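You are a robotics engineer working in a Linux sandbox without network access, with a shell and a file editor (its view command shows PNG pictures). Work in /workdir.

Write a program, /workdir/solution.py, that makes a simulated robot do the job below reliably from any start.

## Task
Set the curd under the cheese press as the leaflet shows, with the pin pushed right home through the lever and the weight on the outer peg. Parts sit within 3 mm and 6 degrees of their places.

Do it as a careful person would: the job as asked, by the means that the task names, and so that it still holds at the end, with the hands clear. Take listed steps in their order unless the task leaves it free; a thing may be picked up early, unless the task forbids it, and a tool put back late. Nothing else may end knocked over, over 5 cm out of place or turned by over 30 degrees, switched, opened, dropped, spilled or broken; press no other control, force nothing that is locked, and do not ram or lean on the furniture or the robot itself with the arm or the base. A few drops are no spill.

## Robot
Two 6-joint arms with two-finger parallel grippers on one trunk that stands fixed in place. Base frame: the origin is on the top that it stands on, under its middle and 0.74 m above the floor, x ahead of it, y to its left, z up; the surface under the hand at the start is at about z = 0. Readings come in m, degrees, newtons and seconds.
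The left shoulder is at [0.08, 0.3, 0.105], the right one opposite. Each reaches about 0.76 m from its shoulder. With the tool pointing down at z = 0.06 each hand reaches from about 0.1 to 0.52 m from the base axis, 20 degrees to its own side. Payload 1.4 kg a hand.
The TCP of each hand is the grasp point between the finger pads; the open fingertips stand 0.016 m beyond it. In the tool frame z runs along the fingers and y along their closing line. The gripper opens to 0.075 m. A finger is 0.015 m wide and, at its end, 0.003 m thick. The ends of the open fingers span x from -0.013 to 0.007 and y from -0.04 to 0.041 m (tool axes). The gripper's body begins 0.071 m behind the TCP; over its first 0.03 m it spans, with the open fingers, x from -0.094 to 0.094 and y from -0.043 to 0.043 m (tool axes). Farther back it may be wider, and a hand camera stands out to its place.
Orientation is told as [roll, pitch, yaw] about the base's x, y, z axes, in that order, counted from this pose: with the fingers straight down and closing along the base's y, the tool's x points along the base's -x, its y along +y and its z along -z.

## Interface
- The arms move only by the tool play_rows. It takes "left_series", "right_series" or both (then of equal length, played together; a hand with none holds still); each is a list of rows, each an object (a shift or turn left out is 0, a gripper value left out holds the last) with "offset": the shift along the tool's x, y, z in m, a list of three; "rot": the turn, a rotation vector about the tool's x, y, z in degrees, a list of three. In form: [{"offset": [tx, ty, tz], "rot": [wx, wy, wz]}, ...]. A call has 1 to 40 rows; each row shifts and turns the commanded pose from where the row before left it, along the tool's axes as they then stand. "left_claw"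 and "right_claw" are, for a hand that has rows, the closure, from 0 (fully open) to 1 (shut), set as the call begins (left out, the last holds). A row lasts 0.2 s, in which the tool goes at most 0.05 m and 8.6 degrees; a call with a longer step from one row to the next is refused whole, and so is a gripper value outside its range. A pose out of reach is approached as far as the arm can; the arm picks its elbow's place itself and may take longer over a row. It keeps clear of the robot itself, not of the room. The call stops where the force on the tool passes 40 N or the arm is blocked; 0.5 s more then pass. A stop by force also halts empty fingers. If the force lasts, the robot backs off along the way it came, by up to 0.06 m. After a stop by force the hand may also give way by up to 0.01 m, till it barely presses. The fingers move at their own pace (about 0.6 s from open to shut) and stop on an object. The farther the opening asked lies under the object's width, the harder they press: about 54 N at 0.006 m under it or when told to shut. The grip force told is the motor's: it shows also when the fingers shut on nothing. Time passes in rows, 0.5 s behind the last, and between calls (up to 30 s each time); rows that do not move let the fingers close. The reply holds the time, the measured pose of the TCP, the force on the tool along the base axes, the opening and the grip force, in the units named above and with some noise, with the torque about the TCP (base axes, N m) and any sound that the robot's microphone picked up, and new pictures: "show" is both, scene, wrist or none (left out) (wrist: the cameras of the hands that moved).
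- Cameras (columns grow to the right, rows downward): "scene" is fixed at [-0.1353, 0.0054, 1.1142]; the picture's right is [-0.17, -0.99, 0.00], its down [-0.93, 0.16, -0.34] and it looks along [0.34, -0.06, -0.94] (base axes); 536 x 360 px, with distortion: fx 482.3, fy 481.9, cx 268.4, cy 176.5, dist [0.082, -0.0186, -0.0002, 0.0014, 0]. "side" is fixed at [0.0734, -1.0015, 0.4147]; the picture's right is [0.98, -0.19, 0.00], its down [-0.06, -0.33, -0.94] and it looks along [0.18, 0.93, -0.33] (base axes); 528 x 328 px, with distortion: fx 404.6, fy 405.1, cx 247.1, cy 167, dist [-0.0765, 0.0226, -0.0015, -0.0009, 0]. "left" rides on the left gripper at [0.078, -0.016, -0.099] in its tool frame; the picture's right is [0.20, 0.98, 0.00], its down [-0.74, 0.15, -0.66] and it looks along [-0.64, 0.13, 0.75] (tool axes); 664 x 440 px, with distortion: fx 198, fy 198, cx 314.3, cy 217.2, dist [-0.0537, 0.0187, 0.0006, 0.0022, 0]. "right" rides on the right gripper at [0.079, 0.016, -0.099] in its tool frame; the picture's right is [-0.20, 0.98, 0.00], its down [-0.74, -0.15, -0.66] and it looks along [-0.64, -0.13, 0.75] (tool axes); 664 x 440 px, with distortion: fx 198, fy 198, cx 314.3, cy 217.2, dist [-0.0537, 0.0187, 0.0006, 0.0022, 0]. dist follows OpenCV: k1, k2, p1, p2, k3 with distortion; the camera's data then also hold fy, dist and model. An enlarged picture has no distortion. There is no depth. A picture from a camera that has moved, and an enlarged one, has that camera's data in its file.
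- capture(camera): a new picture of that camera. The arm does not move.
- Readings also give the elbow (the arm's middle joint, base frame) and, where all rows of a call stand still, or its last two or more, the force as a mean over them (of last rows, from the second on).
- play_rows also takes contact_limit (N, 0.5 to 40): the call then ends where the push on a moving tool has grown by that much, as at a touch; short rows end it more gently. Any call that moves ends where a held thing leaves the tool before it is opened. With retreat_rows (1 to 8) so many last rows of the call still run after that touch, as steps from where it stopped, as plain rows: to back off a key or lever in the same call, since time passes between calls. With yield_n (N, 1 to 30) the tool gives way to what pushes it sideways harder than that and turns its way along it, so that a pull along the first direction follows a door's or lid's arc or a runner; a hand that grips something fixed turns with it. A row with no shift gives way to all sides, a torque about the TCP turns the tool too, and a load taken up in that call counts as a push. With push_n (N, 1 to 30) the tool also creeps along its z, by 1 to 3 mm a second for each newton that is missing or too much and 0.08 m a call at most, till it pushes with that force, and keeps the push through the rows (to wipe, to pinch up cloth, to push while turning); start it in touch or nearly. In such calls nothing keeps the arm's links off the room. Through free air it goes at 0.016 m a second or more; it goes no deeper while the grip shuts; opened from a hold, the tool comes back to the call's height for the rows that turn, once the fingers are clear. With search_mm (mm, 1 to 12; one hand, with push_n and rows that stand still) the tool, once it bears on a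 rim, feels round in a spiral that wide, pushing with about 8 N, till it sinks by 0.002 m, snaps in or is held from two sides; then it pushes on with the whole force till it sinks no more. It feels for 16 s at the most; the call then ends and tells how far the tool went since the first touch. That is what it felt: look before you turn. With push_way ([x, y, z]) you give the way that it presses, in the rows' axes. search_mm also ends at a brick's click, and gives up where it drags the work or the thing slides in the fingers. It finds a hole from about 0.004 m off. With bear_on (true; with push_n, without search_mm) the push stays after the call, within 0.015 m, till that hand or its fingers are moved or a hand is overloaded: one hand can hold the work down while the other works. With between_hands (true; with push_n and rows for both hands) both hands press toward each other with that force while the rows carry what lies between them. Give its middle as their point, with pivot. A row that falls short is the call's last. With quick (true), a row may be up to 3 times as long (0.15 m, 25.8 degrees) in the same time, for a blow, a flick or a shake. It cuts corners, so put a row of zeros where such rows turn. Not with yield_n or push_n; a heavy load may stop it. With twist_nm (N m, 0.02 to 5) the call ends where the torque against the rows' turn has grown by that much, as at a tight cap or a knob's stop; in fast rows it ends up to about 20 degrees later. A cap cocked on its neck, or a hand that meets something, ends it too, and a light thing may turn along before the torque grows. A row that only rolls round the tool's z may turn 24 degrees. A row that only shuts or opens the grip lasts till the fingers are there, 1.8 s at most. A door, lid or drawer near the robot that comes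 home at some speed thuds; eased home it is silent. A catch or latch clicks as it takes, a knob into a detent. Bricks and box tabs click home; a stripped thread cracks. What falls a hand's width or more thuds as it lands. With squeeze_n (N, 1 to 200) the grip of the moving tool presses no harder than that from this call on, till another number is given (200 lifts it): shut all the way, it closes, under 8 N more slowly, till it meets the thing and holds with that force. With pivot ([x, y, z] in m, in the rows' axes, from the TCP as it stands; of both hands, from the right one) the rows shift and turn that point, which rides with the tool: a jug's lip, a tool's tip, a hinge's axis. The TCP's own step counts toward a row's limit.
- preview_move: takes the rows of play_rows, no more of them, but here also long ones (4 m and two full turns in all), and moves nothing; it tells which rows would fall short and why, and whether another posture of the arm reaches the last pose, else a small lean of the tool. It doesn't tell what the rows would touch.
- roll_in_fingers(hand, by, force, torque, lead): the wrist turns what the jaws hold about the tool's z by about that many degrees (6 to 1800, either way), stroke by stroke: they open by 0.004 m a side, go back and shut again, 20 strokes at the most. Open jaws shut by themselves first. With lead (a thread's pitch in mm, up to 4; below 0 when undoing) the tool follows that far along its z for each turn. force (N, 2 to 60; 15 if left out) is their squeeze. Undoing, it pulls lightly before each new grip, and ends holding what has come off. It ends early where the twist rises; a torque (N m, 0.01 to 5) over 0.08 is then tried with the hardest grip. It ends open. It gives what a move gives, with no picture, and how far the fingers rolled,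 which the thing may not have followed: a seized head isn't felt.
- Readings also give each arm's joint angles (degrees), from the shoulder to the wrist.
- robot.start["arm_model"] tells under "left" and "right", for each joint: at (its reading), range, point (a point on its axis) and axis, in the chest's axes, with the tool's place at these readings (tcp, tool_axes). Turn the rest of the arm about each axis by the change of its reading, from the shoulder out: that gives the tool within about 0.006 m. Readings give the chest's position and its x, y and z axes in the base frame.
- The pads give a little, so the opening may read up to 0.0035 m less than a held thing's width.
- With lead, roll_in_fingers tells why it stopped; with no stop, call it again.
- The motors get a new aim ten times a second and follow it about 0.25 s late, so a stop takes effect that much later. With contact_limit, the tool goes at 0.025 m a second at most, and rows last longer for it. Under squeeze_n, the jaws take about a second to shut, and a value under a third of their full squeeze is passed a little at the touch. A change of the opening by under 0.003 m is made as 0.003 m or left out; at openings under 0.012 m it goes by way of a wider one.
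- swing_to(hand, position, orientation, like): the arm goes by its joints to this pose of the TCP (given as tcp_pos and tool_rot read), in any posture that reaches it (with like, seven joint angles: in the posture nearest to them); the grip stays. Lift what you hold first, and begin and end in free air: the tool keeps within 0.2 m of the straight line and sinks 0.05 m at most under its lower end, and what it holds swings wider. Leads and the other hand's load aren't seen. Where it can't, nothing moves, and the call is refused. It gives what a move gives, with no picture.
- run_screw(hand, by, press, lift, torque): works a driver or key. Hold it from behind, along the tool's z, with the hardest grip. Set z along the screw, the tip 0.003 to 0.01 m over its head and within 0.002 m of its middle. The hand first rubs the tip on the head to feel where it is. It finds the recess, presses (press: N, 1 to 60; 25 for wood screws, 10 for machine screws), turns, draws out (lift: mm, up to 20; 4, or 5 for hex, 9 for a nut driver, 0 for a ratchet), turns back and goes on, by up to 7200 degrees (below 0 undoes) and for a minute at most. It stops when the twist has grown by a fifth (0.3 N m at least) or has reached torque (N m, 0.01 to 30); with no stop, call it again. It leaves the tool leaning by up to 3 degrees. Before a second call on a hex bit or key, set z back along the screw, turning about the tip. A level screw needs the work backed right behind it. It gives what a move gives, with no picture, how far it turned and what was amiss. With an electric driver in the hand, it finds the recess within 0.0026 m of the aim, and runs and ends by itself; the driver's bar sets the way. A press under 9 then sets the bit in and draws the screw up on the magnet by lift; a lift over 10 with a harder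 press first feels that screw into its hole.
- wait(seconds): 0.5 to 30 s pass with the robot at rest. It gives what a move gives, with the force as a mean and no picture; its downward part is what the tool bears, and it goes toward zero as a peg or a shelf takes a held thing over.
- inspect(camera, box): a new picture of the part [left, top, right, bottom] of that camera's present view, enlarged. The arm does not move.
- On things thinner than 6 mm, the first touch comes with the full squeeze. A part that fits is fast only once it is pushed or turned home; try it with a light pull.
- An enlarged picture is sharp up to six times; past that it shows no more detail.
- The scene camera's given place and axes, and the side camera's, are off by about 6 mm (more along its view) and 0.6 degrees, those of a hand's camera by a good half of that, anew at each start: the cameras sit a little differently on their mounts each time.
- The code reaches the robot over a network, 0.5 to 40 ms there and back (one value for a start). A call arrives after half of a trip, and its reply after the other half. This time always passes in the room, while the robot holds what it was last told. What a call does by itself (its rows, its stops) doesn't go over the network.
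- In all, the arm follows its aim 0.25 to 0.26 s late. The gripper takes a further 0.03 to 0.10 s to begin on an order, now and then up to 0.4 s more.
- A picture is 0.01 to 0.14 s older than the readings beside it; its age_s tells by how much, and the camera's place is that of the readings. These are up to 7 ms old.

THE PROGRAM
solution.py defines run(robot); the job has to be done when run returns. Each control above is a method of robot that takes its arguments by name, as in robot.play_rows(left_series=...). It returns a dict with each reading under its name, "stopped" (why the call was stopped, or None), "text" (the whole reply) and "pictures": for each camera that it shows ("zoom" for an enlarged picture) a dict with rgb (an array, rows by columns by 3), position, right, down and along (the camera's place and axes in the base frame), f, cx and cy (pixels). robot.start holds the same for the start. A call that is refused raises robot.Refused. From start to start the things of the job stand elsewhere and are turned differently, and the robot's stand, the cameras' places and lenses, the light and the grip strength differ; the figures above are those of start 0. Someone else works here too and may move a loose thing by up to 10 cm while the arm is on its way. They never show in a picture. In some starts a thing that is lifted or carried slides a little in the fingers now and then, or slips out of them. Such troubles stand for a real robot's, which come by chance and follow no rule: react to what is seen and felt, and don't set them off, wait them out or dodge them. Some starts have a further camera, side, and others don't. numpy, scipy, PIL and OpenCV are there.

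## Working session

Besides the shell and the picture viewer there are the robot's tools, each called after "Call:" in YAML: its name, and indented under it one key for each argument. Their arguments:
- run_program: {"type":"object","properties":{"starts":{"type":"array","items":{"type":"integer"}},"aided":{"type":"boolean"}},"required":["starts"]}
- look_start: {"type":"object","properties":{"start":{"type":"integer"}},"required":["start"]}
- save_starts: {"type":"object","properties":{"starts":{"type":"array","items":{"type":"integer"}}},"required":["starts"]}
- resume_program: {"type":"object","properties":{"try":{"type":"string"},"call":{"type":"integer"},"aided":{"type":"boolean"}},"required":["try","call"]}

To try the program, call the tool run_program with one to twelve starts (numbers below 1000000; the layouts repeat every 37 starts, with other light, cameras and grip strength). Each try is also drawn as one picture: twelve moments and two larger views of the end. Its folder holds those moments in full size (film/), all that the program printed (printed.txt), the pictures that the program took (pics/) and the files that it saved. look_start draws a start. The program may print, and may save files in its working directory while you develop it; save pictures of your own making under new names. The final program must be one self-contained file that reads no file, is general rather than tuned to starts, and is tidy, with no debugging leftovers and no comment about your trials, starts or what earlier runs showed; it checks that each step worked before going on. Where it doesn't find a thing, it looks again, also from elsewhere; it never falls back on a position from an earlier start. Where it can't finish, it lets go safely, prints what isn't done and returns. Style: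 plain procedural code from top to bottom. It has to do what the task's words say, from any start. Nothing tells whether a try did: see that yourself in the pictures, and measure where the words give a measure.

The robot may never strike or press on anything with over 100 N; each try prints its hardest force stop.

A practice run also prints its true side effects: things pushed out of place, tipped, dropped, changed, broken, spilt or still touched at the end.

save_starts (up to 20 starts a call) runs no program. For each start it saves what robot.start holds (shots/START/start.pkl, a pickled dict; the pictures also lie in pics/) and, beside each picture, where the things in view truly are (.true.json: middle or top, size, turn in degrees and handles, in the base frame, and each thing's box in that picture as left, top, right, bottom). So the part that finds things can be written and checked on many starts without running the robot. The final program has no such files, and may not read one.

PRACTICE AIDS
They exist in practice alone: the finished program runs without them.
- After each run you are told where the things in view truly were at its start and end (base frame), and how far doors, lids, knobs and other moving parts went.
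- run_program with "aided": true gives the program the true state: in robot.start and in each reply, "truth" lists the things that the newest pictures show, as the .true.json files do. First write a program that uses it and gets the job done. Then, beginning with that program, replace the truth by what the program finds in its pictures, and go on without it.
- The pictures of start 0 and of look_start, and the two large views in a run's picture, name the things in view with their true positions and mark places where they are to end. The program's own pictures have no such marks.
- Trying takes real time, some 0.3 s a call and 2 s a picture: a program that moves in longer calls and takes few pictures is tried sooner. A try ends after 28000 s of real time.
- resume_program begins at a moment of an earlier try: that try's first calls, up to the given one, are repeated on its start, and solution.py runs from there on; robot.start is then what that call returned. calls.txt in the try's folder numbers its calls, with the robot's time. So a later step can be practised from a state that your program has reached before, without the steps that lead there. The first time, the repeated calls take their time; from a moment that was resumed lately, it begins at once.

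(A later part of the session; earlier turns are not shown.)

```bash
cd /workdir; wc -l src/*; cat dev/go.sh; cat dev/lg.sh; cat src/a_core.py src/b_shapes.py
```

```text
   147 src/a_core.py
   269 src/b_shapes.py
   171 src/c_vision.py
   132 src/d_arms.py
   196 src/e_motion.py
   190 src/f_search.py
    98 src/g_survey.py
   276 src/h_hand.py
   216 src/i_plan.py
   346 src/j_steps.py
    28 src/y_debug.py
  2069 total
#!/bin/bash
# go.sh [resume pattern]
cd /workdir; dev/build.sh; echo "RESUME='$1'" >> solution.py; python -c "import ast;ast.parse(open('solution.py').read())"; python -m pyflakes solution.py 2>/dev/null
#!/bin/bash
# lg.sh START from-pattern nlines [extra exclude]
d=$(ls -d /workdir/runs/*_start$1 | tail -1); grep -v "misfit\|^calibrate\|^press\|^checkpoint${4:+\\|$4}" $d/log.txt | sed -n "/$2/,\$p" | tr -s ' ' | tr '\n' '|' | sed 's/|\[v\([0-9]*\)_[a-z_ ]*\]/ v\1/g' | tr '|' '\n' | cut -c1-150 | head -${3:-60}
"""Assemble the lever cheese press: dish, mould, curd, follower, push rod, lever, pin, weight.

Things are found by fitting their shapes to the pictures. The press serves as the
gauge on which the cameras and the arms' joint errors are calibrated. Units are metres and radians.
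"""
import cv2
import numpy as np
from scipy.optimize import least_squares
from scipy.sparse.csgraph import dijkstra
from scipy.spatial import ConvexHull
from scipy.spatial.transform import Rotation

MM = 0.001
DEG = np.pi / 180
X, Y, Z = np.eye(3)
HANDS = ("left", "right")


class Trouble(Exception):
    """A step did not work out."""


# ---------------------------------------------------------------- poses (4 x 4, stackable)

def unit(v):
    return v / np.maximum(np.linalg.norm(v, axis=-1, keepdims=True), 1e-12)


def pose(rot=np.eye(3), pos=(0, 0, 0)):
    rot, pos = np.asarray(rot, float), np.asarray(pos, float)
    out = np.zeros(np.broadcast_shapes(rot.shape[:-2], pos.shape[:-1]) + (4, 4))
    out[..., :3, :3], out[..., :3, 3], out[..., 3, 3] = rot, pos, 1
    return out


def shift(pos):
    return pose(pos=pos)


def turn(axis, angle):
    """Turn about coordinate axis 0, 1 or 2."""
    rot = np.zeros(np.shape(angle) + (3, 3))
    i, j = (axis + 1) % 3, (axis + 2) % 3
    rot[..., axis, axis] = 1
    rot[..., i, i] = rot[..., j, j] = np.cos(angle)
    rot[..., j, i], rot[..., i, j] = np.sin(angle), -np.sin(angle)
    return pose(rot)


def twist(v):
    """Pose from a shift and a rotation vector."""
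    v = np.asarray(v, float)
    return pose(Rotation.from_rotvec(v[..., 3:].reshape(-1, 3)).as_matrix().reshape(v.shape[:-1] + (3, 3)), v[..., :3])


def untwist(frame):
    rot = Rotation.from_matrix(frame[..., :3, :3].reshape(-1, 3, 3)).as_rotvec()
    return np.concatenate([frame[..., :3, 3], rot.reshape(frame.shape[:-2] + (3,))], -1)


def inverse(frame):
    rot = np.swapaxes(frame[..., :3, :3], -1, -2)
    return pose(rot, -(rot @ frame[..., :3, 3:])[..., 0])


def carry(frame, points):
    """Points (n x 3) taken through one pose or a stack of poses."""
    return np.asarray(points) @ np.swapaxes(frame[..., :3, :3], -1, -2) + frame[..., None, :3, 3]


def nudged(frame, v):
    """The pose shifted, and turned about its own origin, along the world's axes."""
    step = twist(v)
    return pose(step[..., :3, :3] @ frame[..., :3, :3], step[..., :3, 3] + frame[..., :3, 3])


def gap_between(frame, goal):
    """The nudge that takes a pose to the goal."""
    return untwist(pose(goal[..., :3, :3] @ np.swapaxes(frame[..., :3, :3], -1, -2), goal[..., :3, 3] - frame[..., :3, 3]))


def grid(*axes):
    return np.stack(np.meshgrid(*axes, indexing="ij"), -1).reshape(-1, len(axes))


def span(half, step):
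    return np.arange(-round(half / step), round(half / step) + 1) * step


def spread(along, about, rot=np.eye(3)):
    """Covariance of a nudge from deviations along and about the axes of rot."""
    full = np.kron(np.eye(2), rot)
    return full @ np.diag(np.r_[np.broadcast_to(along, 3), np.broadcast_to(about, 3)] ** 2) @ full.T


def spread_at(frame, source, covariance):
    """Covariance of a pose that hangs rigidly on another with this covariance."""
    lever = np.eye(6)
    lever[:3, 3:] = np.cross(frame[:3, 3] - source[:3, 3], np.eye(3))
    return lever @ covariance @ lever.T


# ---------------------------------------------------------------- arm kinematics
# Joints: base yaw, shoulder, elbow, wrist pitch, wrist side (0 in the arm's plane), roll.

SHOULDER = {"left": np.array([0.06, 0.3, 0.105]), "right": np.array([0.06, -0.3, 0.105])}
LINKS = [((0, 0, 0), 2), ((0.02, 0, 0), 1), ((0, 0, 0.264), 1), ((-0.06, 0, 0.245), 1), ((0, 0, 0.074), 0), ((0, 0, 0), 2)]
TCP = np.array([0.044, 0, 0.1664])
LIMITS = {"left": np.radians([[-173, -88, 20, -88, -88, -118], [148, 118, 175, 88, 88, 118]]),
          "right": np.radians([[-148, -88, 20, -88, -88, -118], [173, 118, 175, 88, 88, 118]])}
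DOWN = turn(1, np.pi)
MOUNT = {hand: shift((0.0790, -0.0163 * side, -0.0990)) @ turn(2, (90 - 11.71 * side) * DEG) @ turn(0, -41.04 * DEG)
         for hand, side in zip(HANDS, (1, -1))}


def link_frames(hand, q):
    """Frames of the six links and of the tool."""
    frames, frame = [], shift(SHOULDER[hand])
    for (offset, axis), angle in zip(LINKS, np.moveaxis(q, -1, 0)):
        frame = frame @ shift(offset) @ turn(axis, angle)
        frames.append(frame)
    return frames + [frame @ shift(TCP)]


def solve_joints(hand, tool):
    """Joint angles for tool poses; NaN where a pose is out of reach."""
    upper, fore, kink = 0.264, np.hypot(0.245, 0.06), np.arctan2(0.06, 0.245)
    wrist = tool[..., :3, 3] - tool[..., :3, :3] @ TCP - SHOULDER[hand]
    yaw = np.arctan2(wrist[..., 1], wrist[..., 0])
    rot = turn(2, -yaw) @ tool
    side = -np.arcsin(np.clip(rot[..., 1, 2], -1, 1))
    pitch = np.arctan2(rot[..., 0, 2], rot[..., 2, 2]) % (2 * np.pi)
    rest = turn(0, -side) @ turn(1, -pitch) @ rot
    out = np.hypot(wrist[..., 0], wrist[..., 1]) - 0.02 - 0.074 * np.sin(pitch)
    up = wrist[..., 2] - 0.074 * np.cos(pitch)
    bend = (out ** 2 + up ** 2 - upper ** 2 - fore ** 2) / (2 * upper * fore)
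    elbow = np.where(abs(bend) < 1, np.arccos(np.clip(bend, -1, 1)), np.nan)
    shoulder = np.arctan2(out, up) - np.arctan2(fore * np.sin(elbow), upper + fore * bend)
    return np.stack([yaw, shoulder, elbow + kink, pitch - shoulder - elbow - kink, side,
                     np.arctan2(rest[..., 1, 0], rest[..., 0, 0])], -1)


def read_tool(reply, hand):
    rot = Rotation.from_euler("xyz", reply[hand + "_tool_rot"], degrees=True).as_matrix()
    return pose(rot, reply[hand + "_tcp_pos"]) @ DOWN


# ---------------------------------------------------------------- shapes (given in mm)
# A solid is a block, a tube or a convex hull. An edge sample is a row of
# point, tangent, the two faces' normals, rounding radius, and side (for a cylinder's outline).

def block(low, high, colour=None, at=np.eye(4)):
    low, high = np.array(low) * MM, np.array(high) * MM
    half = abs(high - low) / 2
    planes = np.c_[np.vstack([np.eye(3), -np.eye(3)]), -np.tile(half, 2)]
    return dict(at=at @ shift((low + high) / 2), half=half, planes=planes, size=np.linalg.norm(half), colour=colour)


def tube(outer, inner, bottom, top, colour=None, at=np.eye(4)):
    half = (top - bottom) / 2 * MM
    return dict(at=at @ shift(Z * (top + bottom) / 2 * MM), radii=(outer * MM, inner * MM), half=np.array([outer * MM, outer * MM, half]),
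                size=np.hypot(outer * MM, half), colour=colour)


def hull(points):
    points = np.array(points) * MM
    middle = points.mean(0)
    planes = np.unique(ConvexHull(points - middle).equations.round(7), axis=0)
    return dict(at=shift(middle), planes=planes, size=np.linalg.norm(points - middle, axis=1).max(), colour=None)


def rod_between(start, end, radius):
    axis = unit(end - start)
    across = unit(np.cross(axis, Y + 0.01 * X))
    return tube(radius / MM, 0, 0, np.linalg.norm(end - start) / MM, at=pose(np.c_[across, np.cross(axis, across), axis], start))


def placed(solids, frame):
    return [dict(solid, at=frame @ solid["at"]) for solid in solids]


def ray_depth(solid, origins, rays, inset=0.0):
    """Distance along each ray to the solid, shrunk by the inset; infinite for a miss."""
    rot = solid["at"][:3, :3]
    start, way = (origins - solid["at"][:3, 3]) @ rot, rays @ rot
    if "planes" in solid:
        height = start @ solid["planes"][:, :3].T + solid["planes"][:, 3] + inset
        rate = way @ solid["planes"][:, :3].T + 1e-12
        near = np.where(rate < 0, -height / rate, 0).max(-1).clip(0)
        far = np.where(rate > 0, -height / rate, np.inf).min(-1)
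    else:
        outer, inner = solid["radii"]
        ends = [(side * (solid["half"][2] - inset) - start[..., 2]) / (way[..., 2] + 1e-12) for side in (-1, 1)]
        flat = (way[..., :2] ** 2).sum(-1) + 1e-12
        middle = -(start[..., :2] * way[..., :2]).sum(-1) / flat
        miss = (start[..., :2] ** 2).sum(-1) / flat - middle ** 2
        wall, bore = [np.sqrt((r ** 2 / flat - miss).clip(0)) for r in (outer - inset, inner + inset if inner else 0)]
        near = np.maximum(np.minimum(*ends), middle - wall).clip(0)
        near = np.where(abs(near - middle) < bore, middle + bore, near)
        far = np.minimum(np.maximum(*ends), middle + wall)
    return np.where(near < far, near, np.inf)


def distance_to(solid, points):
    """Signed distance of points from a solid; for a hull, a lower bound of it."""
    local = (points - solid["at"][:3, 3]) @ solid["at"][:3, :3]
    if "half" not in solid:
        return (local @ solid["planes"][:, :3].T + solid["planes"][:, 3]).max(-1)
    if "radii" in solid:
        outer, inner = solid["radii"]
        radius = np.hypot(local[..., 0], local[..., 1])
        beyond = np.stack([np.maximum(radius - outer, inner - radius if inner else -1), abs(local[..., 2]) - solid["half"][2]], -1)
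    else:
        beyond = abs(local) - solid["half"]
    return np.linalg.norm(beyond.clip(0), axis=-1) + beyond.max(-1).clip(None, 0)


def skin_points(solid):
    """Points on the outside of a block or a tube."""
    steps = [np.linspace(-half, half, 2 + int(half / (8 * MM))) for half in solid["half"]]
    if "radii" in solid:
        angle, height = grid(np.arange(0, 360, 22.5) * DEG, steps[2]).T
        points = np.c_[solid["radii"][0] * np.cos(angle), solid["radii"][0] * np.sin(angle), height]
    else:
        points = grid(*steps)
    return carry(solid["at"], points)


def edge(start, end, normal_a, normal_b, count, radius=0, side=0):
    start, end = np.array(start) * MM, np.array(end) * MM
    points = start + (np.arange(count)[:, None] + 0.5) / count * (end - start)
    return np.c_[points, np.tile(np.r_[unit(end - start), normal_a, normal_b, radius * MM, side], (count, 1))]


def moved_edges(edges, frame):
    ways = edges[:, 3:12].reshape(-1, 3, 3) @ frame[:3, :3].T
    return np.c_[carry(frame, edges[:, :3]), ways.reshape(-1, 9), edges[:, 12:]]


def turned_edges(profile, count=48, at=np.eye(4), skip=(), soft=()):
    """Edges of a turned profile of (radius, height) corners, listed up the outside and in over the top.

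    A soft corner shows only where it is the outline.
    """
    profile = np.array(profile, float)
    slope = unit(np.diff(profile, axis=0))
    normals = np.c_[slope[:, 1], np.zeros(len(slope)), -slope[:, 0]]
    spins = turn(2, np.arange(count) * 2 * np.pi / count)[:, :3, :3]
    rows = []
    for i, (radius, height) in enumerate(profile[:-1]):
        if i > 0 and i not in skip:
            parts = [spins @ v for v in ((radius * MM, 0, height * MM), Y, normals[i - 1], normals[i])]
            rows.append(np.hstack(parts + [np.tile([1e-6 * (i in soft), 0], (count, 1))]))
        top = profile[i + 1]
        if top[0] == radius and top[1] > height + 3:
            samples = int(np.clip((top[1] - height) / 2, 3, 14))
            rows += [edge((0, 0, height), (0, 0, top[1]), 0 * X, 0 * X, samples, radius, side) for side in (1, -1)]
    return moved_edges(np.vstack(rows), at)


def block_edges(low, high, counts, radius=0):
    """Edges of a block, with so many samples on those along x, y and z."""
    rows, axes = [], np.eye(3)
    inner = np.array([low, high], float) + [[radius], [-radius]]
    for k, a, b in grid(range(3), range(2), range(2)):
        i, j = (k + 1) % 3, (k + 2) % 3
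        corner = inner[a, i] * axes[i] + inner[b, j] * axes[j]
        if counts[k]:
            rows.append(edge(corner + inner[0, k] * axes[k], corner + inner[1, k] * axes[k],
                             (2 * a - 1) * axes[i], (2 * b - 1) * axes[j], counts[k], radius))
    return np.vstack(rows)


def body(edges, solids):
    skin = np.vstack([skin_points(solid) for solid in solids])
    middle = (skin.min(0) + skin.max(0)) / 2
    return dict(edges=np.vstack(edges), solids=solids, skin=skin, middle=middle, size=np.linalg.norm(skin - middle, axis=1).max())


def squeezed_curd(way, ratio):
    """The curd's shape, narrowed along a direction."""
    shape = BODIES["curd"]
    edges, squash = shape["edges"].copy(), np.eye(3) + (ratio - 1) * np.outer(way, way)
    edges[:, :3] = (edges[:, :3] - shape["middle"]) @ squash + shape["middle"]
    edges[:, 3:6] = unit(edges[:, 3:6] @ squash)
    edges[:, 12] *= 1 + (ratio - 1) * (1 - way[2] ** 2)
    return dict(shape, edges=edges, solids=[tube(24 * ratio, 0, 4, 44, "cream")])


def mouth_edges(radius, face, at):
    """The rims of a countersunk hole along y, on the faces at +-face."""
    return [turned_edges([(radius + 1, face), (radius, face), (radius - 1, face - 1)], 20, at @ turn(0, side * np.pi / 2)) for side in (1, -1)]


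def press_body():
    """Origin on the table under the ring's middle; x runs along the lever, away from the post."""
    edges = [block_edges((-125, -65, 0), (155, 65, 20), (40, 20, 0), 2),
             turned_edges([(56, 19), (56, 20), (56, 24), (50.7, 24), (50.7, 20), (50.7, 19)], 60)[:240],
             block_edges((-119, -19.5, 20), (-75, 19.5, 139), (0, 0, 24), 1.6),
             block_edges((-119, -19.5, 139), (-75, 19.5, 166), (0, 0, 6)),
             edge((-75, -7.5, 139), (-75, 7.5, 139), X, Z, 6),
             edge((-117, -16, 168.3), (-117, 16, 168.3), Z, unit(Z - X), 8)]
    edges += mouth_edges(5.9, 19.5, shift(HINGE))
    solids = [block((-125, -65, 0), (155, 65, 20), "wood"), tube(56, 50.7, 20, 24),
              block((-119, -19.5, 20), (-75, 19.5, 139), "wood"), block((-119, -19.5, 139), (-105.5, 19.5, 167), "wood")]
    for side in (1, -1):
        solids.append(block((-105.5, 7.5 * side, 139), (-75, 19.5 * side, 167), "wood"))
        solids += [tube(8, 0, 20, 26, at=shift((x * MM, 52 * side * MM, 0))) for x in (-112, 142)]
        edges.append(edge((-75, 7.5 * side, 139), (-75, 7.5 * side, 166), X, -side * Y, 8))
        for y, out in ((19.5 * side, side), (7.5 * side, -side)):
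            bevel = unit(Z + out * Y)
            edges.append(edge((-102, y - 2 * out, 168.3), (-78, y - 2 * out, 168.3), Z, bevel, 8))
            edges.append(edge((-102, y, 166.2), (-78, y, 166.2), out * Y, bevel, 8))
    return body(edges, solids)


def lever_body():
    """Origin in the middle of the pivot hole; x runs toward the pegs."""
    edges = [block_edges((-15, -7, -11), (15, 7, 11), (8, 4, 6)), block_edges((15, -7, -11), (230, 7, 11), (40, 0, 0), 1.5),
             block_edges((215, -7, -11), (230, 7, 11), (0, 4, 6), 1.5)] + mouth_edges(5.5, 7, np.eye(4))
    solids = [block((-15, -7, -11), (15, 7, 11), "brass"), block((15, -6.7, -10.7), (229.7, 6.7, 10.7), "wood")]
    for x in PEGS:
        at = shift(x * X)
        edges.append(turned_edges([(0, 11), (15, 11), (15, 14), (4, 14), (4, 27), (2.3, 30), (0, 30)], 24, at, skip=(3, 4)))
        solids += [tube(15, 0, 11, 14, "brass", at), tube(4, 0, 14, 28, None, at)]
    return body(edges, solids)


def blocks_body(blocks, colour):
    edges = [block_edges(low, high, np.clip(np.subtract(high, low) // 5, 0, 16).astype(int)) for low, high in blocks]
    return body(edges, [block(low, high, colour) for low, high in blocks])


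HINGE = np.array([-90, 0, 150]) * MM
PEGS = (160 * MM, 210 * MM)
LEAFLET_LEAN = turn(0, -30 * DEG)
BODIES = {
    "press": press_body(),
    "dish": body([turned_edges([(0, 0), (49.8, 0), (49.8, 19.2), (49.8, 21.8), (47.4, 21.8), (47.4, 19.4), (47.4, 3.7), (34.7, 3.7), (34.7, 9.7),
                                (32.5, 9.7), (30.8, 8), (30.8, 3.7), (0, 3.7)], 60, skip=(6, 9), soft=(3, 4))],
                 [tube(47.4, 0, 0, 3.7, "grey"), tube(49.8, 47.4, 0, 21.8), tube(34.7, 30.8, 3.7, 8, "grey"), tube(34.7, 32.5, 8, 9.7, "grey")]),
    "mould": body([turned_edges([(27, 0), (30.1, 0), (30.1, 70), (28.6, 70), (27, 68.5), (27, 0), (30.1, 0)])],
                  [tube(30.1, 27, 0, 68.5, "grey"), tube(30.1, 28.6, 68.5, 70)]),
    "curd": body([turned_edges([(0, 0), (22.9, 0), (25.2, 3.2), (25.2, 44.8), (22.9, 48), (0, 48)], soft=(2, 3))],
                 [tube(25.2, 0, 3.2, 44.8, "cream"), tube(22.9, 0, 0, 48, "cream")]),
    "follower": body([turned_edges([(0, 0), (24.5, 0), (26, 1.5), (26, 11), (25.2, 12.2), (12, 12.2), (12, 36), (8.1, 36), (6.6, 34.5), (6.6, 20)])],
                     [tube(26, 0, 1.5, 11, "wood"), tube(24.5, 0, 0, 12.2, "wood"), tube(12, 8.1, 12, 36, "wood"), tube(8.5, 6.6, 12, 34.5)]),
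    "rod": body([turned_edges([(0, 0), (4.1, 0), (6, 1), (6, 13.8), (9, 13.8), (9, 37.8), (12, 37.8), (12, 43), (11, 44), (0, 44)], 32, skip=(3, 5))],
                [tube(6, 0, 1, 14, "grey"), tube(9, 0, 13.8, 38, "grey"), tube(12, 0, 37.8, 43, "grey"), tube(11, 0, 43, 44, "grey"),
                 tube(4.1, 0, 0, 1)]),
    "lever": lever_body(),
    "pin": body([turned_edges([(0, -20), (8.5, -20), (9.9, -18.7), (9.9, 0), (4, 0), (4, 43.3), (2.3, 47.3), (0, 47.3)], 24, skip=(4, 5), soft=(2,))],
                [tube(9.9, 0, -18.7, 0, "red"), tube(8.5, 0, -20, 0, "red"), tube(4, 0, 0, 43.3), tube(2.3, 0, 43, 47.3)]),
    "weight": body([turned_edges([(0, 0), (21, 0), (22.5, 1.3), (22.5, 43), (20.5, 45), (0, 45)])],
                   [tube(22.5, 0, 1.3, 43, "black"), tube(20.5, 0, 0, 45, "black")]),
    "slate": body([turned_edges([(0, 0), (44, 0), (44, 7), (0, 7)])], [tube(44, 0, 0, 7, "black")]),
    "lever rest": blocks_body([((-86, -25, 0), (-74, 25, 14)), ((74, -25, 0), (86, 25, 14)), ((-74, -9, 0), (74, 9, 6))], "white"),
    "pin rest": blocks_body([((-22, -35, 0), (22, 35, 5)), ((-11, 5, 5), (-6, 28, 27)), ((6, 5, 5), (11, 28, 27)), ((-5, -20, 5), (5, -12, 13))], "white"),
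    "rod rest": body([block_edges((-25, -25, 0), (25, 25, 5), (10, 10, 0)), turned_edges([(0, 5), (14, 5), (14, 20), (6.5, 20), (6.5, 5)], 32)],
                     [block((-25, -25, 0), (25, 25, 5), "white"), tube(14, 6.5, 5, 20, "white")]),
    "cheeses": body([block_edges((-120, -57, 0), (120, 57, 14), (20, 10, 0))]
                    + [turned_edges([(0, 14), (28, 14), (28, 54), (0, 54)], 32, shift(x * MM * X)) for x in (-75, 0, 75)],
                    [tube(28, 0, 14, 54, "orange", shift(x * MM * X)) for x in (0, -75, 75)] + [block((-120, -57, 0), (120, 57, 14))]),
    "leaflet": body([moved_edges(block_edges((-210, 0, 0), (210, 1, 305), (40, 0, 30)), LEAFLET_LEAN)],
                    [block((-209, -0.2, 1), (209, 2, 11), "white", LEAFLET_LEAN), block((-210, 0, 0), (210, 2, 305), None, LEAFLET_LEAN),
                     block((-205, 10, 0), (205, 190, 3)), block((-205, 110, 0), (205, 190, 180))]),
}

# The mast with the robot's head and the arms' feet, in the base frame.
FEET = blocks_body([((25.5, y - 99.5, 0), (94.5, y + 99.5, 5)) for y in (300, -300)], "black")
MAST = [tube(55, 0, 0, 40), tube(42, 0, 40, 100), rod_between(0.05 * Z, np.array([-0.165, 0, 0.6]), 0.024),
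        block((-178, -50, 600), (-86, 55, 665))]
TRUNK = MAST + FEET["solids"]
COLUMNS = {hand: tube(44, 0, 0, 140, at=shift(SHOULDER[hand] * (1, 1, 0))) for hand in HANDS}
# The robot keeps its hands out of the whole hull round an arm's foot and column.
BASES = [solid for hand in HANDS for solid in placed([hull(np.vstack([grid((-35, 35), (-100, 100), [0]), grid((-35, 35), (-45, 45), [120])]))],
                                                     shift(SHOULDER[hand] * (1, 1, 0)))]
UPPER_ARM = tube(36, 0, -30, 300)

FINGER = [(16, -4, 2), (12, -8, 2.5), (0, -19, 4.5), (-15, -34, 7.5), (-31, -50, 14), (-40, -65, 18), (-51, -94, 23), (-62, -94, 23)]


def finger_section(z):
    """Rear edge and thickness of a finger at a height along the tool, in mm; its front edge is at x = 6.5."""
    table = np.array(FINGER[::-1], float)
    return np.interp(z, table[:, 0], table[:, 1]), np.interp(z, table[:, 0], table[:, 2])


def finger_hulls(side):
    return [hull([(x, side * y, z) for z, rear, thick in rows for x in (rear - 1, 7.5) for y in (-0.7, thick + 1)])
            for rows in ([(17, -4, 2)] + FINGER[1:4], FINGER[3:5], FINGER[4:])]


def finger_balls():
    """Balls (x, y, z, radius) that fill the finger on the +y side when the gripper is shut."""
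    balls = []
    for z in (14.7, 11, 7, 2, -4, -11, -19, -28, -38, -50):
        rear, thick = finger_section(z)
        radius = thick / 2
        count = min(6, 2 + int((6.5 - rear) / max(2 * radius, 6)))
        balls += [(x, radius, z, radius) for x in np.linspace(rear + radius, 6.5 - radius, count)]
    return np.array(balls) * MM


FINGER_HULLS = {side: finger_hulls(side) for side in (1, -1)}
FINGER_BALLS = finger_balls()
PADS = shift(9 * MM * Z)
PALM = [block((-94, -50, -86), (8, 50, -60)), tube(32, 0, -200, -86, at=shift((-0.044, 0, 0)))]
PALM_BALLS = np.array([(x, y, -73, 16) for x in (-82, -56, -30, -4) for y in (-48, -16, 16, 48)]
                      + [(-44, 0, z, 36) for z in (-105, -140, -175)] + [(x, 0, -113, 20) for x in (10, 45)]
                      + [(83, y, -104, 22) for y in (-16, 16)]) * MM
LINK_BALLS = {1: np.array([(0, 0, z, 44) for z in range(64, 280, 50)]) * MM,
              2: np.array([(-60, 0, z, 38) for z in range(10, 260, 47)]) * MM,
              3: np.array([(0, 0, 0, 42), (-45, 0, 10, 38), (-60, 0, 72, 40)]) * MM}
```

```bash
cd /workdir; cat src/c_vision.py src/d_arms.py
```

```text
# ---------------------------------------------------------------- pictures
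# A view is a pinhole picture with its camera's pose ("at") and the solids that may hide things in it.

def camera_pose(picture):
    return pose(Rotation.from_matrix(np.c_[picture["right"], picture["down"], picture["along"]]).as_matrix(), picture["position"])


def make_view(picture, at, hiders):
    rgb, focal = picture["rgb"], picture["f"]
    if picture.get("dist") is not None:
        lens = [np.array([[focal, 0, picture["cx"]], [0, fy, picture["cy"]], [0, 0, 1]]) for fy in (picture.get("fy", focal), focal)]
        maps = cv2.initUndistortRectifyMap(lens[0], np.array(picture["dist"]), None, lens[1], rgb.shape[1::-1], cv2.CV_32FC1)
        rgb = cv2.remap(rgb, *maps, cv2.INTER_LINEAR, borderMode=cv2.BORDER_REPLICATE)
    return dict(rgb=rgb, log=np.log(rgb.astype(np.float32) + 12), f=focal, centre=np.array([picture["cx"], picture["cy"]]),
                covered=np.pad(np.ones(np.subtract(rgb.shape[:2], 6), np.float32), 3), at=at, hiders=hiders, cache={})


def pixels(view, points):
    local = (points - view["at"][:3, 3]) @ view["at"][:3, :3]
    return view["f"] * local[..., :2] / np.maximum(local[..., 2:], 1e-3) + view["centre"]


def rays_through(view, pixel):
    flat = (pixel - view["centre"]) / view["f"]
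    return unit(np.concatenate([flat, np.ones_like(flat[..., :1])], -1)) @ view["at"][:3, :3].T


def in_picture(view, pixel):
    return sample(view["covered"], pixel) > 0.5


def pixel_sizes(view, points):
    """The size of a pixel at each point, in a few steps."""
    depths = np.log2(np.maximum((points - view["at"][:3, 3]) @ view["at"][:3, 2], 0.02))
    return 2 ** (depths.mean() + np.round(depths - depths.mean())) / view["f"]


def sample(image, pixel):
    """Values of an image at any array of pixels."""
    flat = pixel.reshape(-1, 2).clip(-1, 4000).astype(np.float32)
    rows = np.resize(flat, (len(flat) // 1000 + 1, 1000, 2))
    values = cv2.remap(image, rows, None, cv2.INTER_LINEAR, borderMode=cv2.BORDER_REPLICATE)
    return values.reshape((-1,) + image.shape[2:])[:len(flat)].reshape(pixel.shape[:-1] + image.shape[2:])


def in_sight(eye, points, solids, inset=0.3 * MM):
    """Which points no solid hides from the eye."""
    free = np.ones(len(points), bool)
    if not solids or not len(points):
        return free
    rays, length = unit(eye - points), np.linalg.norm(eye - points, axis=-1)
    centres, sizes = np.array([solid["at"][:3, 3] for solid in solids]) - eye, np.array([solid["size"] for solid in solids])
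    along = (-rays @ centres.T).clip(0, length[:, None])
    near = (centres ** 2).sum(1) + along * (along + 2 * rays @ centres.T) < (sizes - inset) ** 2
    for k in np.flatnonzero(near.any(0)):
        free[near[:, k]] &= ray_depth(solids[k], points[near[:, k]], rays[near[:, k]], inset) > length[near[:, k]]
    return free


def outline(view, shape, frame, others):
    """The edge samples that a view should show: points, pixels, pixel normals and weights."""
    eye = view["at"][:3, 3]
    edges = moved_edges(shape["edges"], frame)
    point, tangent, normal_a, normal_b = edges[:, 0:3], edges[:, 3:6], edges[:, 6:9], edges[:, 9:12]
    radius, side = edges[:, 12:13], edges[:, 13:14]
    sight = point - eye
    square = sight - tangent * (sight * tangent).sum(1, keepdims=True)
    across = unit(np.cross(tangent, square))
    across *= np.where(side != 0, side, np.sign((across * (normal_a + normal_b)).sum(1, keepdims=True) + 1e-9))
    near = np.minimum(radius / np.linalg.norm(square, axis=1, keepdims=True), 0.99)
    points = point + radius * (across * np.sqrt(1 - near ** 2) - near * unit(square))
    front_a, front_b = (sight * normal_a).sum(1) < 0, (sight * normal_b).sum(1) < 0
    rim = (side[:, 0] != 0) | (front_a != front_b)
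    keep = (rim | (front_a & front_b & (radius[:, 0] == 0))) & in_picture(view, pixels(view, points))
    points, tangent, rim = points[keep], tangent[keep], rim[keep]
    probes = points + 0.2 * MM * across[keep] * rim[:, None] + MM * unit(eye - points)
    keep = in_sight(eye, probes, placed(shape["solids"], frame) + others + view["hiders"])
    points, tangent, rim = points[keep], tangent[keep], rim[keep]
    pixel = pixels(view, points)
    way = unit(pixels(view, points + 0.1 * MM * tangent) - pixel)
    return points, pixel, way[:, ::-1] * (1, -1), np.where(rim, 1.0, 0.5)


def edge_field(view, blur):
    """Direction of the picture's edges (doubled angle), with their contrast levelled."""
    key = ("field", blur)
    if key not in view["cache"]:
        fine = max(0.8, blur / 4)
        image = cv2.GaussianBlur(view["log"], (0, 0), fine)
        light = image.mean(2, keepdims=True)
        image = np.dstack([light, 2 * (image - light)])
        dx, dy = [cv2.Sobel(image, cv2.CV_32F, *order) * fine / 4 for order in ((1, 0), (0, 1))]
        xx, yy, xy = (dx * dx).sum(2), (dy * dy).sum(2), (dx * dy).sum(2)
        field = np.dstack([xx - yy, 2 * xy]) / (xx + yy + 0.06 ** 2)[..., None]
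        view["cache"][key] = cv2.GaussianBlur(field, (0, 0), blur) * (0.7 + 0.7 * blur / fine)
    return view["cache"][key]


def edge_match(view, pixel, normal, blur):
    field = sample(edge_field(view, float(np.round(np.clip(blur, 1, 12)))), pixel)
    value = field[..., 0] * (normal[:, 0] ** 2 - normal[:, 1] ** 2) + field[..., 1] * 2 * normal[:, 0] * normal[:, 1]
    return np.minimum(value, 1) * in_picture(view, pixel)


def nearest_edges(view, pixel, normal, reach):
    """Offset to the best edge within reach along each normal, and how clear that edge is."""
    step = max(1, round(reach / 8))
    count = int(np.ceil(reach / step)) + 1
    if ("soft", step) not in view["cache"]:
        view["cache"]["soft", step] = cv2.GaussianBlur(view["log"], (0, 0), 0.7 * step)
    offsets = np.arange(-count - 1, count + 2)
    line = pixel[:, None] + step * offsets[:, None] * normal[:, None]
    beside = step * normal[:, None, ::-1] * (1, -1)
    profile = sum(sample(view["cache"]["soft", step], line + k * beside) for k in (-2, 0, 2)) / 3
    change = profile[:, 2:] - profile[:, :-2]
    light = change.mean(2)
    strength = np.sqrt(light ** 2 + 4 * ((change - light[..., None]) ** 2).sum(2))
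    before, here, after = strength[:, :-2], strength[:, 1:-1], strength[:, 2:]
    offsets = offsets[2:-2]
    merit = ((here >= before) & (here > after)) * here / (here + 0.15) * np.exp(-0.5 * (offsets / (0.6 * count)) ** 2)
    best = np.arange(len(pixel)), merit.argmax(1)
    fraction = 0.5 * (before - after)[best] / np.minimum((before - 2 * here + after)[best], -1e-6)
    clear = (merit[best] > 0) * np.clip((here[best] - 0.025) / 0.1, 0, 1)
    return (offsets[best[1]] + fraction.clip(-1, 1)) * step, clear


def fit_pose(shape, frame, view, others, prior, reaches):
    """Pull a shape onto the edges in a view, seeking them within ever shorter reaches (mm). The prior is a pose and its covariance.

    Gives the pose, what the edges alone tell of it (an information matrix), and the share of edges found.
    """
    stiff = np.linalg.inv(prior[1])
    for reach in np.array(reaches) * MM:
        points, pixel, normal, weight = outline(view, shape, frame, others)
        if len(points) < 8:
            return frame, np.zeros((6, 6)), 0
        sizes, (offset, clear) = pixel_sizes(view, points), np.zeros((2, len(points)))
        for size in np.unique(sizes):
            band = sizes == size
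            offset[band], clear[band] = nearest_edges(view, pixel[band], normal[band], max(reach / size, 2))
        local, aim, noise = carry(inverse(frame), points), (pixel * normal).sum(1) + offset, np.maximum(0.6, reach / sizes / 2.5)
        for _ in range(3):
            points = carry(frame, local)
            error = (pixels(view, points) * normal).sum(1) - aim
            eye = (points - view["at"][:3, 3]) @ view["at"][:3, :3]
            slope = view["f"] / eye[:, 2:] * np.c_[normal, -(normal * eye[:, :2]).sum(1) / eye[:, 2]] @ view["at"][:3, :3].T
            rows = np.c_[slope, np.cross(points - frame[:3, 3], slope)]
            trust = weight * clear / (1 + (error / noise) ** 2) ** 2 / noise ** 2 / 5
            told = rows.T @ (trust[:, None] * rows)
            frame = nudged(frame, -np.linalg.solve(told + stiff, rows.T @ (trust * error) + stiff @ gap_between(prior[0], frame)))
    found = (clear > 0.1) & (abs(error) < np.maximum(1, 0.35 * MM / sizes))
    return frame, told, weight @ found / max(weight.sum(), 20)


def plan_view(tiles, at, hiders):
    """Join a camera's enlarged pictures into one that looks straight down at the table, a millimetre a pixel."""
    eye = at[:3, 3]
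    plan = pose(np.array([-Y, -X, -Z]).T, eye)
    picture = dict(rgb=np.zeros((900, 1500, 3), np.uint8), f=eye[2] / MM, cx=750 - eye[1] / MM, cy=800 - eye[0] / MM)
    lens = np.array([[picture["f"], 0, picture["cx"]], [0, picture["f"], picture["cy"]], [0, 0, 1]])
    total, weight = np.zeros((900, 1500, 3)), np.full((900, 1500), 1e-6)
    for tile in tiles:
        warp = lens @ plan[:3, :3].T @ at[:3, :3] @ np.linalg.inv([[tile["f"], 0, tile["cx"]], [0, tile["f"], tile["cy"]], [0, 0, 1]])
        inside = cv2.distanceTransform(np.pad(np.ones(np.subtract(tile["rgb"].shape[:2], 4), np.uint8), 2), cv2.DIST_L1, 3)
        share = cv2.warpPerspective(inside, warp, (1500, 900))
        total += share[..., None] * cv2.warpPerspective(tile["rgb"], warp, (1500, 900), flags=cv2.INTER_CUBIC)
        weight += share
    picture["rgb"] = (total / weight[..., None]).round().astype(np.uint8)
    return dict(make_view(picture, plan, hiders), covered=np.pad(weight[1:-1, 1:-1] > 3, 1).astype(np.float32))


# ---------------------------------------------------------------- the arms as they really stand
# An arm's errors are its joint offsets, its joints' give under gravity, its camera's mount and its foot.

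MASSES = [(1, (0, 0, 0.132), 1.47), (2, (-0.054, 0, 0.122), 0.98), (3, (0, 0, 0.05), 0.46), (4, (0, 0, 0), 0.35), (5, (0, 0, 0.07), 0.7)]
USUAL_ERRORS = np.r_[np.zeros(6), np.array([0, 0.03, 0.03, 0.45, 0.45, 0.45]) * DEG, np.zeros(12)]
ERROR_SPREAD = np.r_[np.array([0.5, 0.5, 0.5, 3, 3, 3]) * DEG, np.array([0.01, 0.05, 0.05, 0.25, 0.25, 0.25]) * DEG,
                     np.array([3, 3, 6]) * MM, [0.3 * DEG] * 3, np.array([10, 10, 4]) * MM, [0.1 * DEG] * 3]
OPEN = 75 * MM


def gravity_torques(hand, q, load):
    frames, torques = link_frames(hand, q), np.zeros(np.shape(q))
    for link, point, mass in MASSES + [(6, (0, 0, 0), load)]:
        where = frames[link][..., :3, :3] @ point + frames[link][..., :3, 3]
        for j, (_, axis) in enumerate(LINKS[:link + 1]):
            lever, way = where - frames[j][..., :3, 3], frames[j][..., :3, axis]
            torques[..., j] += 9.81 * mass * (lever[..., 0] * way[..., 1] - lever[..., 1] * way[..., 0])
    return torques


def joint_errors(arm, q):
    return arm["errors"][:6] + arm["errors"][6:12] * gravity_torques(arm["hand"], q, arm["load"])


def foot_pose(arm):
    return shift(SHOULDER[arm["hand"]]) @ twist(arm["errors"][18:]) @ shift(-SHOULDER[arm["hand"]])


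def true_frames(arm, q):
    """Where the links and the tool are when the joints read q."""
    foot = foot_pose(arm)
    return [foot @ frame for frame in link_frames(arm["hand"], q + joint_errors(arm, q))]


def camera_mount(arm):
    return MOUNT[arm["hand"]] @ twist(arm["errors"][12:18])


def tool_pose(arm):
    return true_frames(arm, arm["q"])[-1]


def joints_for(arm, tool):
    """The joint readings at which the tool really has these poses."""
    true = solve_joints(arm["hand"], inverse(foot_pose(arm)) @ tool)
    return true - joint_errors(arm, true - joint_errors(arm, true))


def joint_room(arm, q):
    """How far a posture is from the joints' limits and from having the wrist over the base axis; negative out of reach."""
    low, high = LIMITS[arm["hand"]]
    slopes = np.cumsum(q[..., 1:4], -1)
    out = 0.02 + np.sin(slopes) @ (0.264, 0.245, 0.074) - 0.06 * np.cos(slopes[..., 1])
    return np.nan_to_num(np.minimum(np.minimum(q - low, high - q).min(-1), 4 * (out - 0.07)), nan=-1)


def gripper_solids(gap):
    return PALM + [solid for side in (1, -1) for solid in placed(FINGER_HULLS[side], shift(side * gap / 2 * Y))]


def finger_pair(gap):
    finger = FINGER_BALLS + np.multiply.outer(gap, (0, 0.5, 0, 0))[..., None, :]
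    return np.concatenate([finger, finger * (1, -1, 1, 1)], -2)


def gripper_balls(gap):
    return np.vstack([PALM_BALLS, finger_pair(gap)])


def arm_solids(arm):
    frames = true_frames(arm, arm["q"])
    solids = [COLUMNS[arm["hand"]]] + placed(gripper_solids(arm["gap"]), frames[-1])
    for link, balls in LINK_BALLS.items():
        ends = carry(frames[link], balls[[0, -1], :3])
        way = unit(ends[1] - ends[0]) * 0.03
        solids.append(rod_between(ends[0] - way, ends[1] + way, balls[:, 3].max()))
    return solids


def middle_of(name, frame):
    return carry(frame, [BODIES[name]["middle"]])[..., 0, :]


def thing_solids(cell, but=()):
    return [solid for name, frame in cell["things"].items() if name not in but for solid in placed(BODIES[name]["solids"], frame)]


def obstacles(cell, arm, but=()):
    """All that the arm must keep clear of."""
    others = [solid for other in cell["arms"].values() if other is not arm for solid in arm_solids(other)]
    return TRUNK + cell["walls"] + others + thing_solids(cell, but)


def ball_clearance(frames, balls, solids, horizon=0.06):
    """Least distance of the balls, in each of the frames, from the table and the solids, up to the horizon."""
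    centres = carry(frames, balls[..., :3])
    radii = np.broadcast_to(balls[..., 3], centres.shape[:-1])
    least = np.minimum(centres[..., 2] - radii, horizon).min(-1)
    middle = centres.mean(-2)
    reach = (np.linalg.norm(centres - middle[..., None, :], axis=-1) + radii).max(-1)
    for solid in solids:
        near = distance_to(solid, middle) - reach < least
        if near.any():
            least[near] = np.minimum(least[near], (distance_to(solid, centres[near]) - radii[near]).min(-1))
    return least


def link_clearance(frames, solids):
    return np.min([ball_clearance(frames[link], balls, solids) for link, balls in LINK_BALLS.items()], axis=0)


def own_clearance(frames, balls):
    """Clearance of balls that ride with the tool from the arm's own upper arm and from the arms' bases."""
    upper = distance_to(UPPER_ARM, carry(inverse(frames[1]) @ frames[-1], balls[..., :3]))
    bases = [distance_to(base, carry(frames[-1], balls[..., :3])) for base in BASES]
    return (np.min(bases + [upper], axis=0) - balls[..., 3]).min(-1)


def load_balls(name, grip):
    """The skin of a part in the tool's frame, as balls without size."""
    return np.pad(carry(grip, BODIES[name]["skin"]), ((0, 0), (0, 1)))


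def clearance(arm, q, solids):
    """Clearance of the arm, with what it holds, in each of the postures."""
    frames = true_frames(arm, q)
    balls = gripper_balls(arm["gap"])
    if arm["held"]:
        balls = np.vstack([balls, load_balls(arm["held"], arm["grip"])])
    return np.min([link_clearance(frames, solids), own_clearance(frames, balls), ball_clearance(frames[-1], balls, solids)], axis=0)
```

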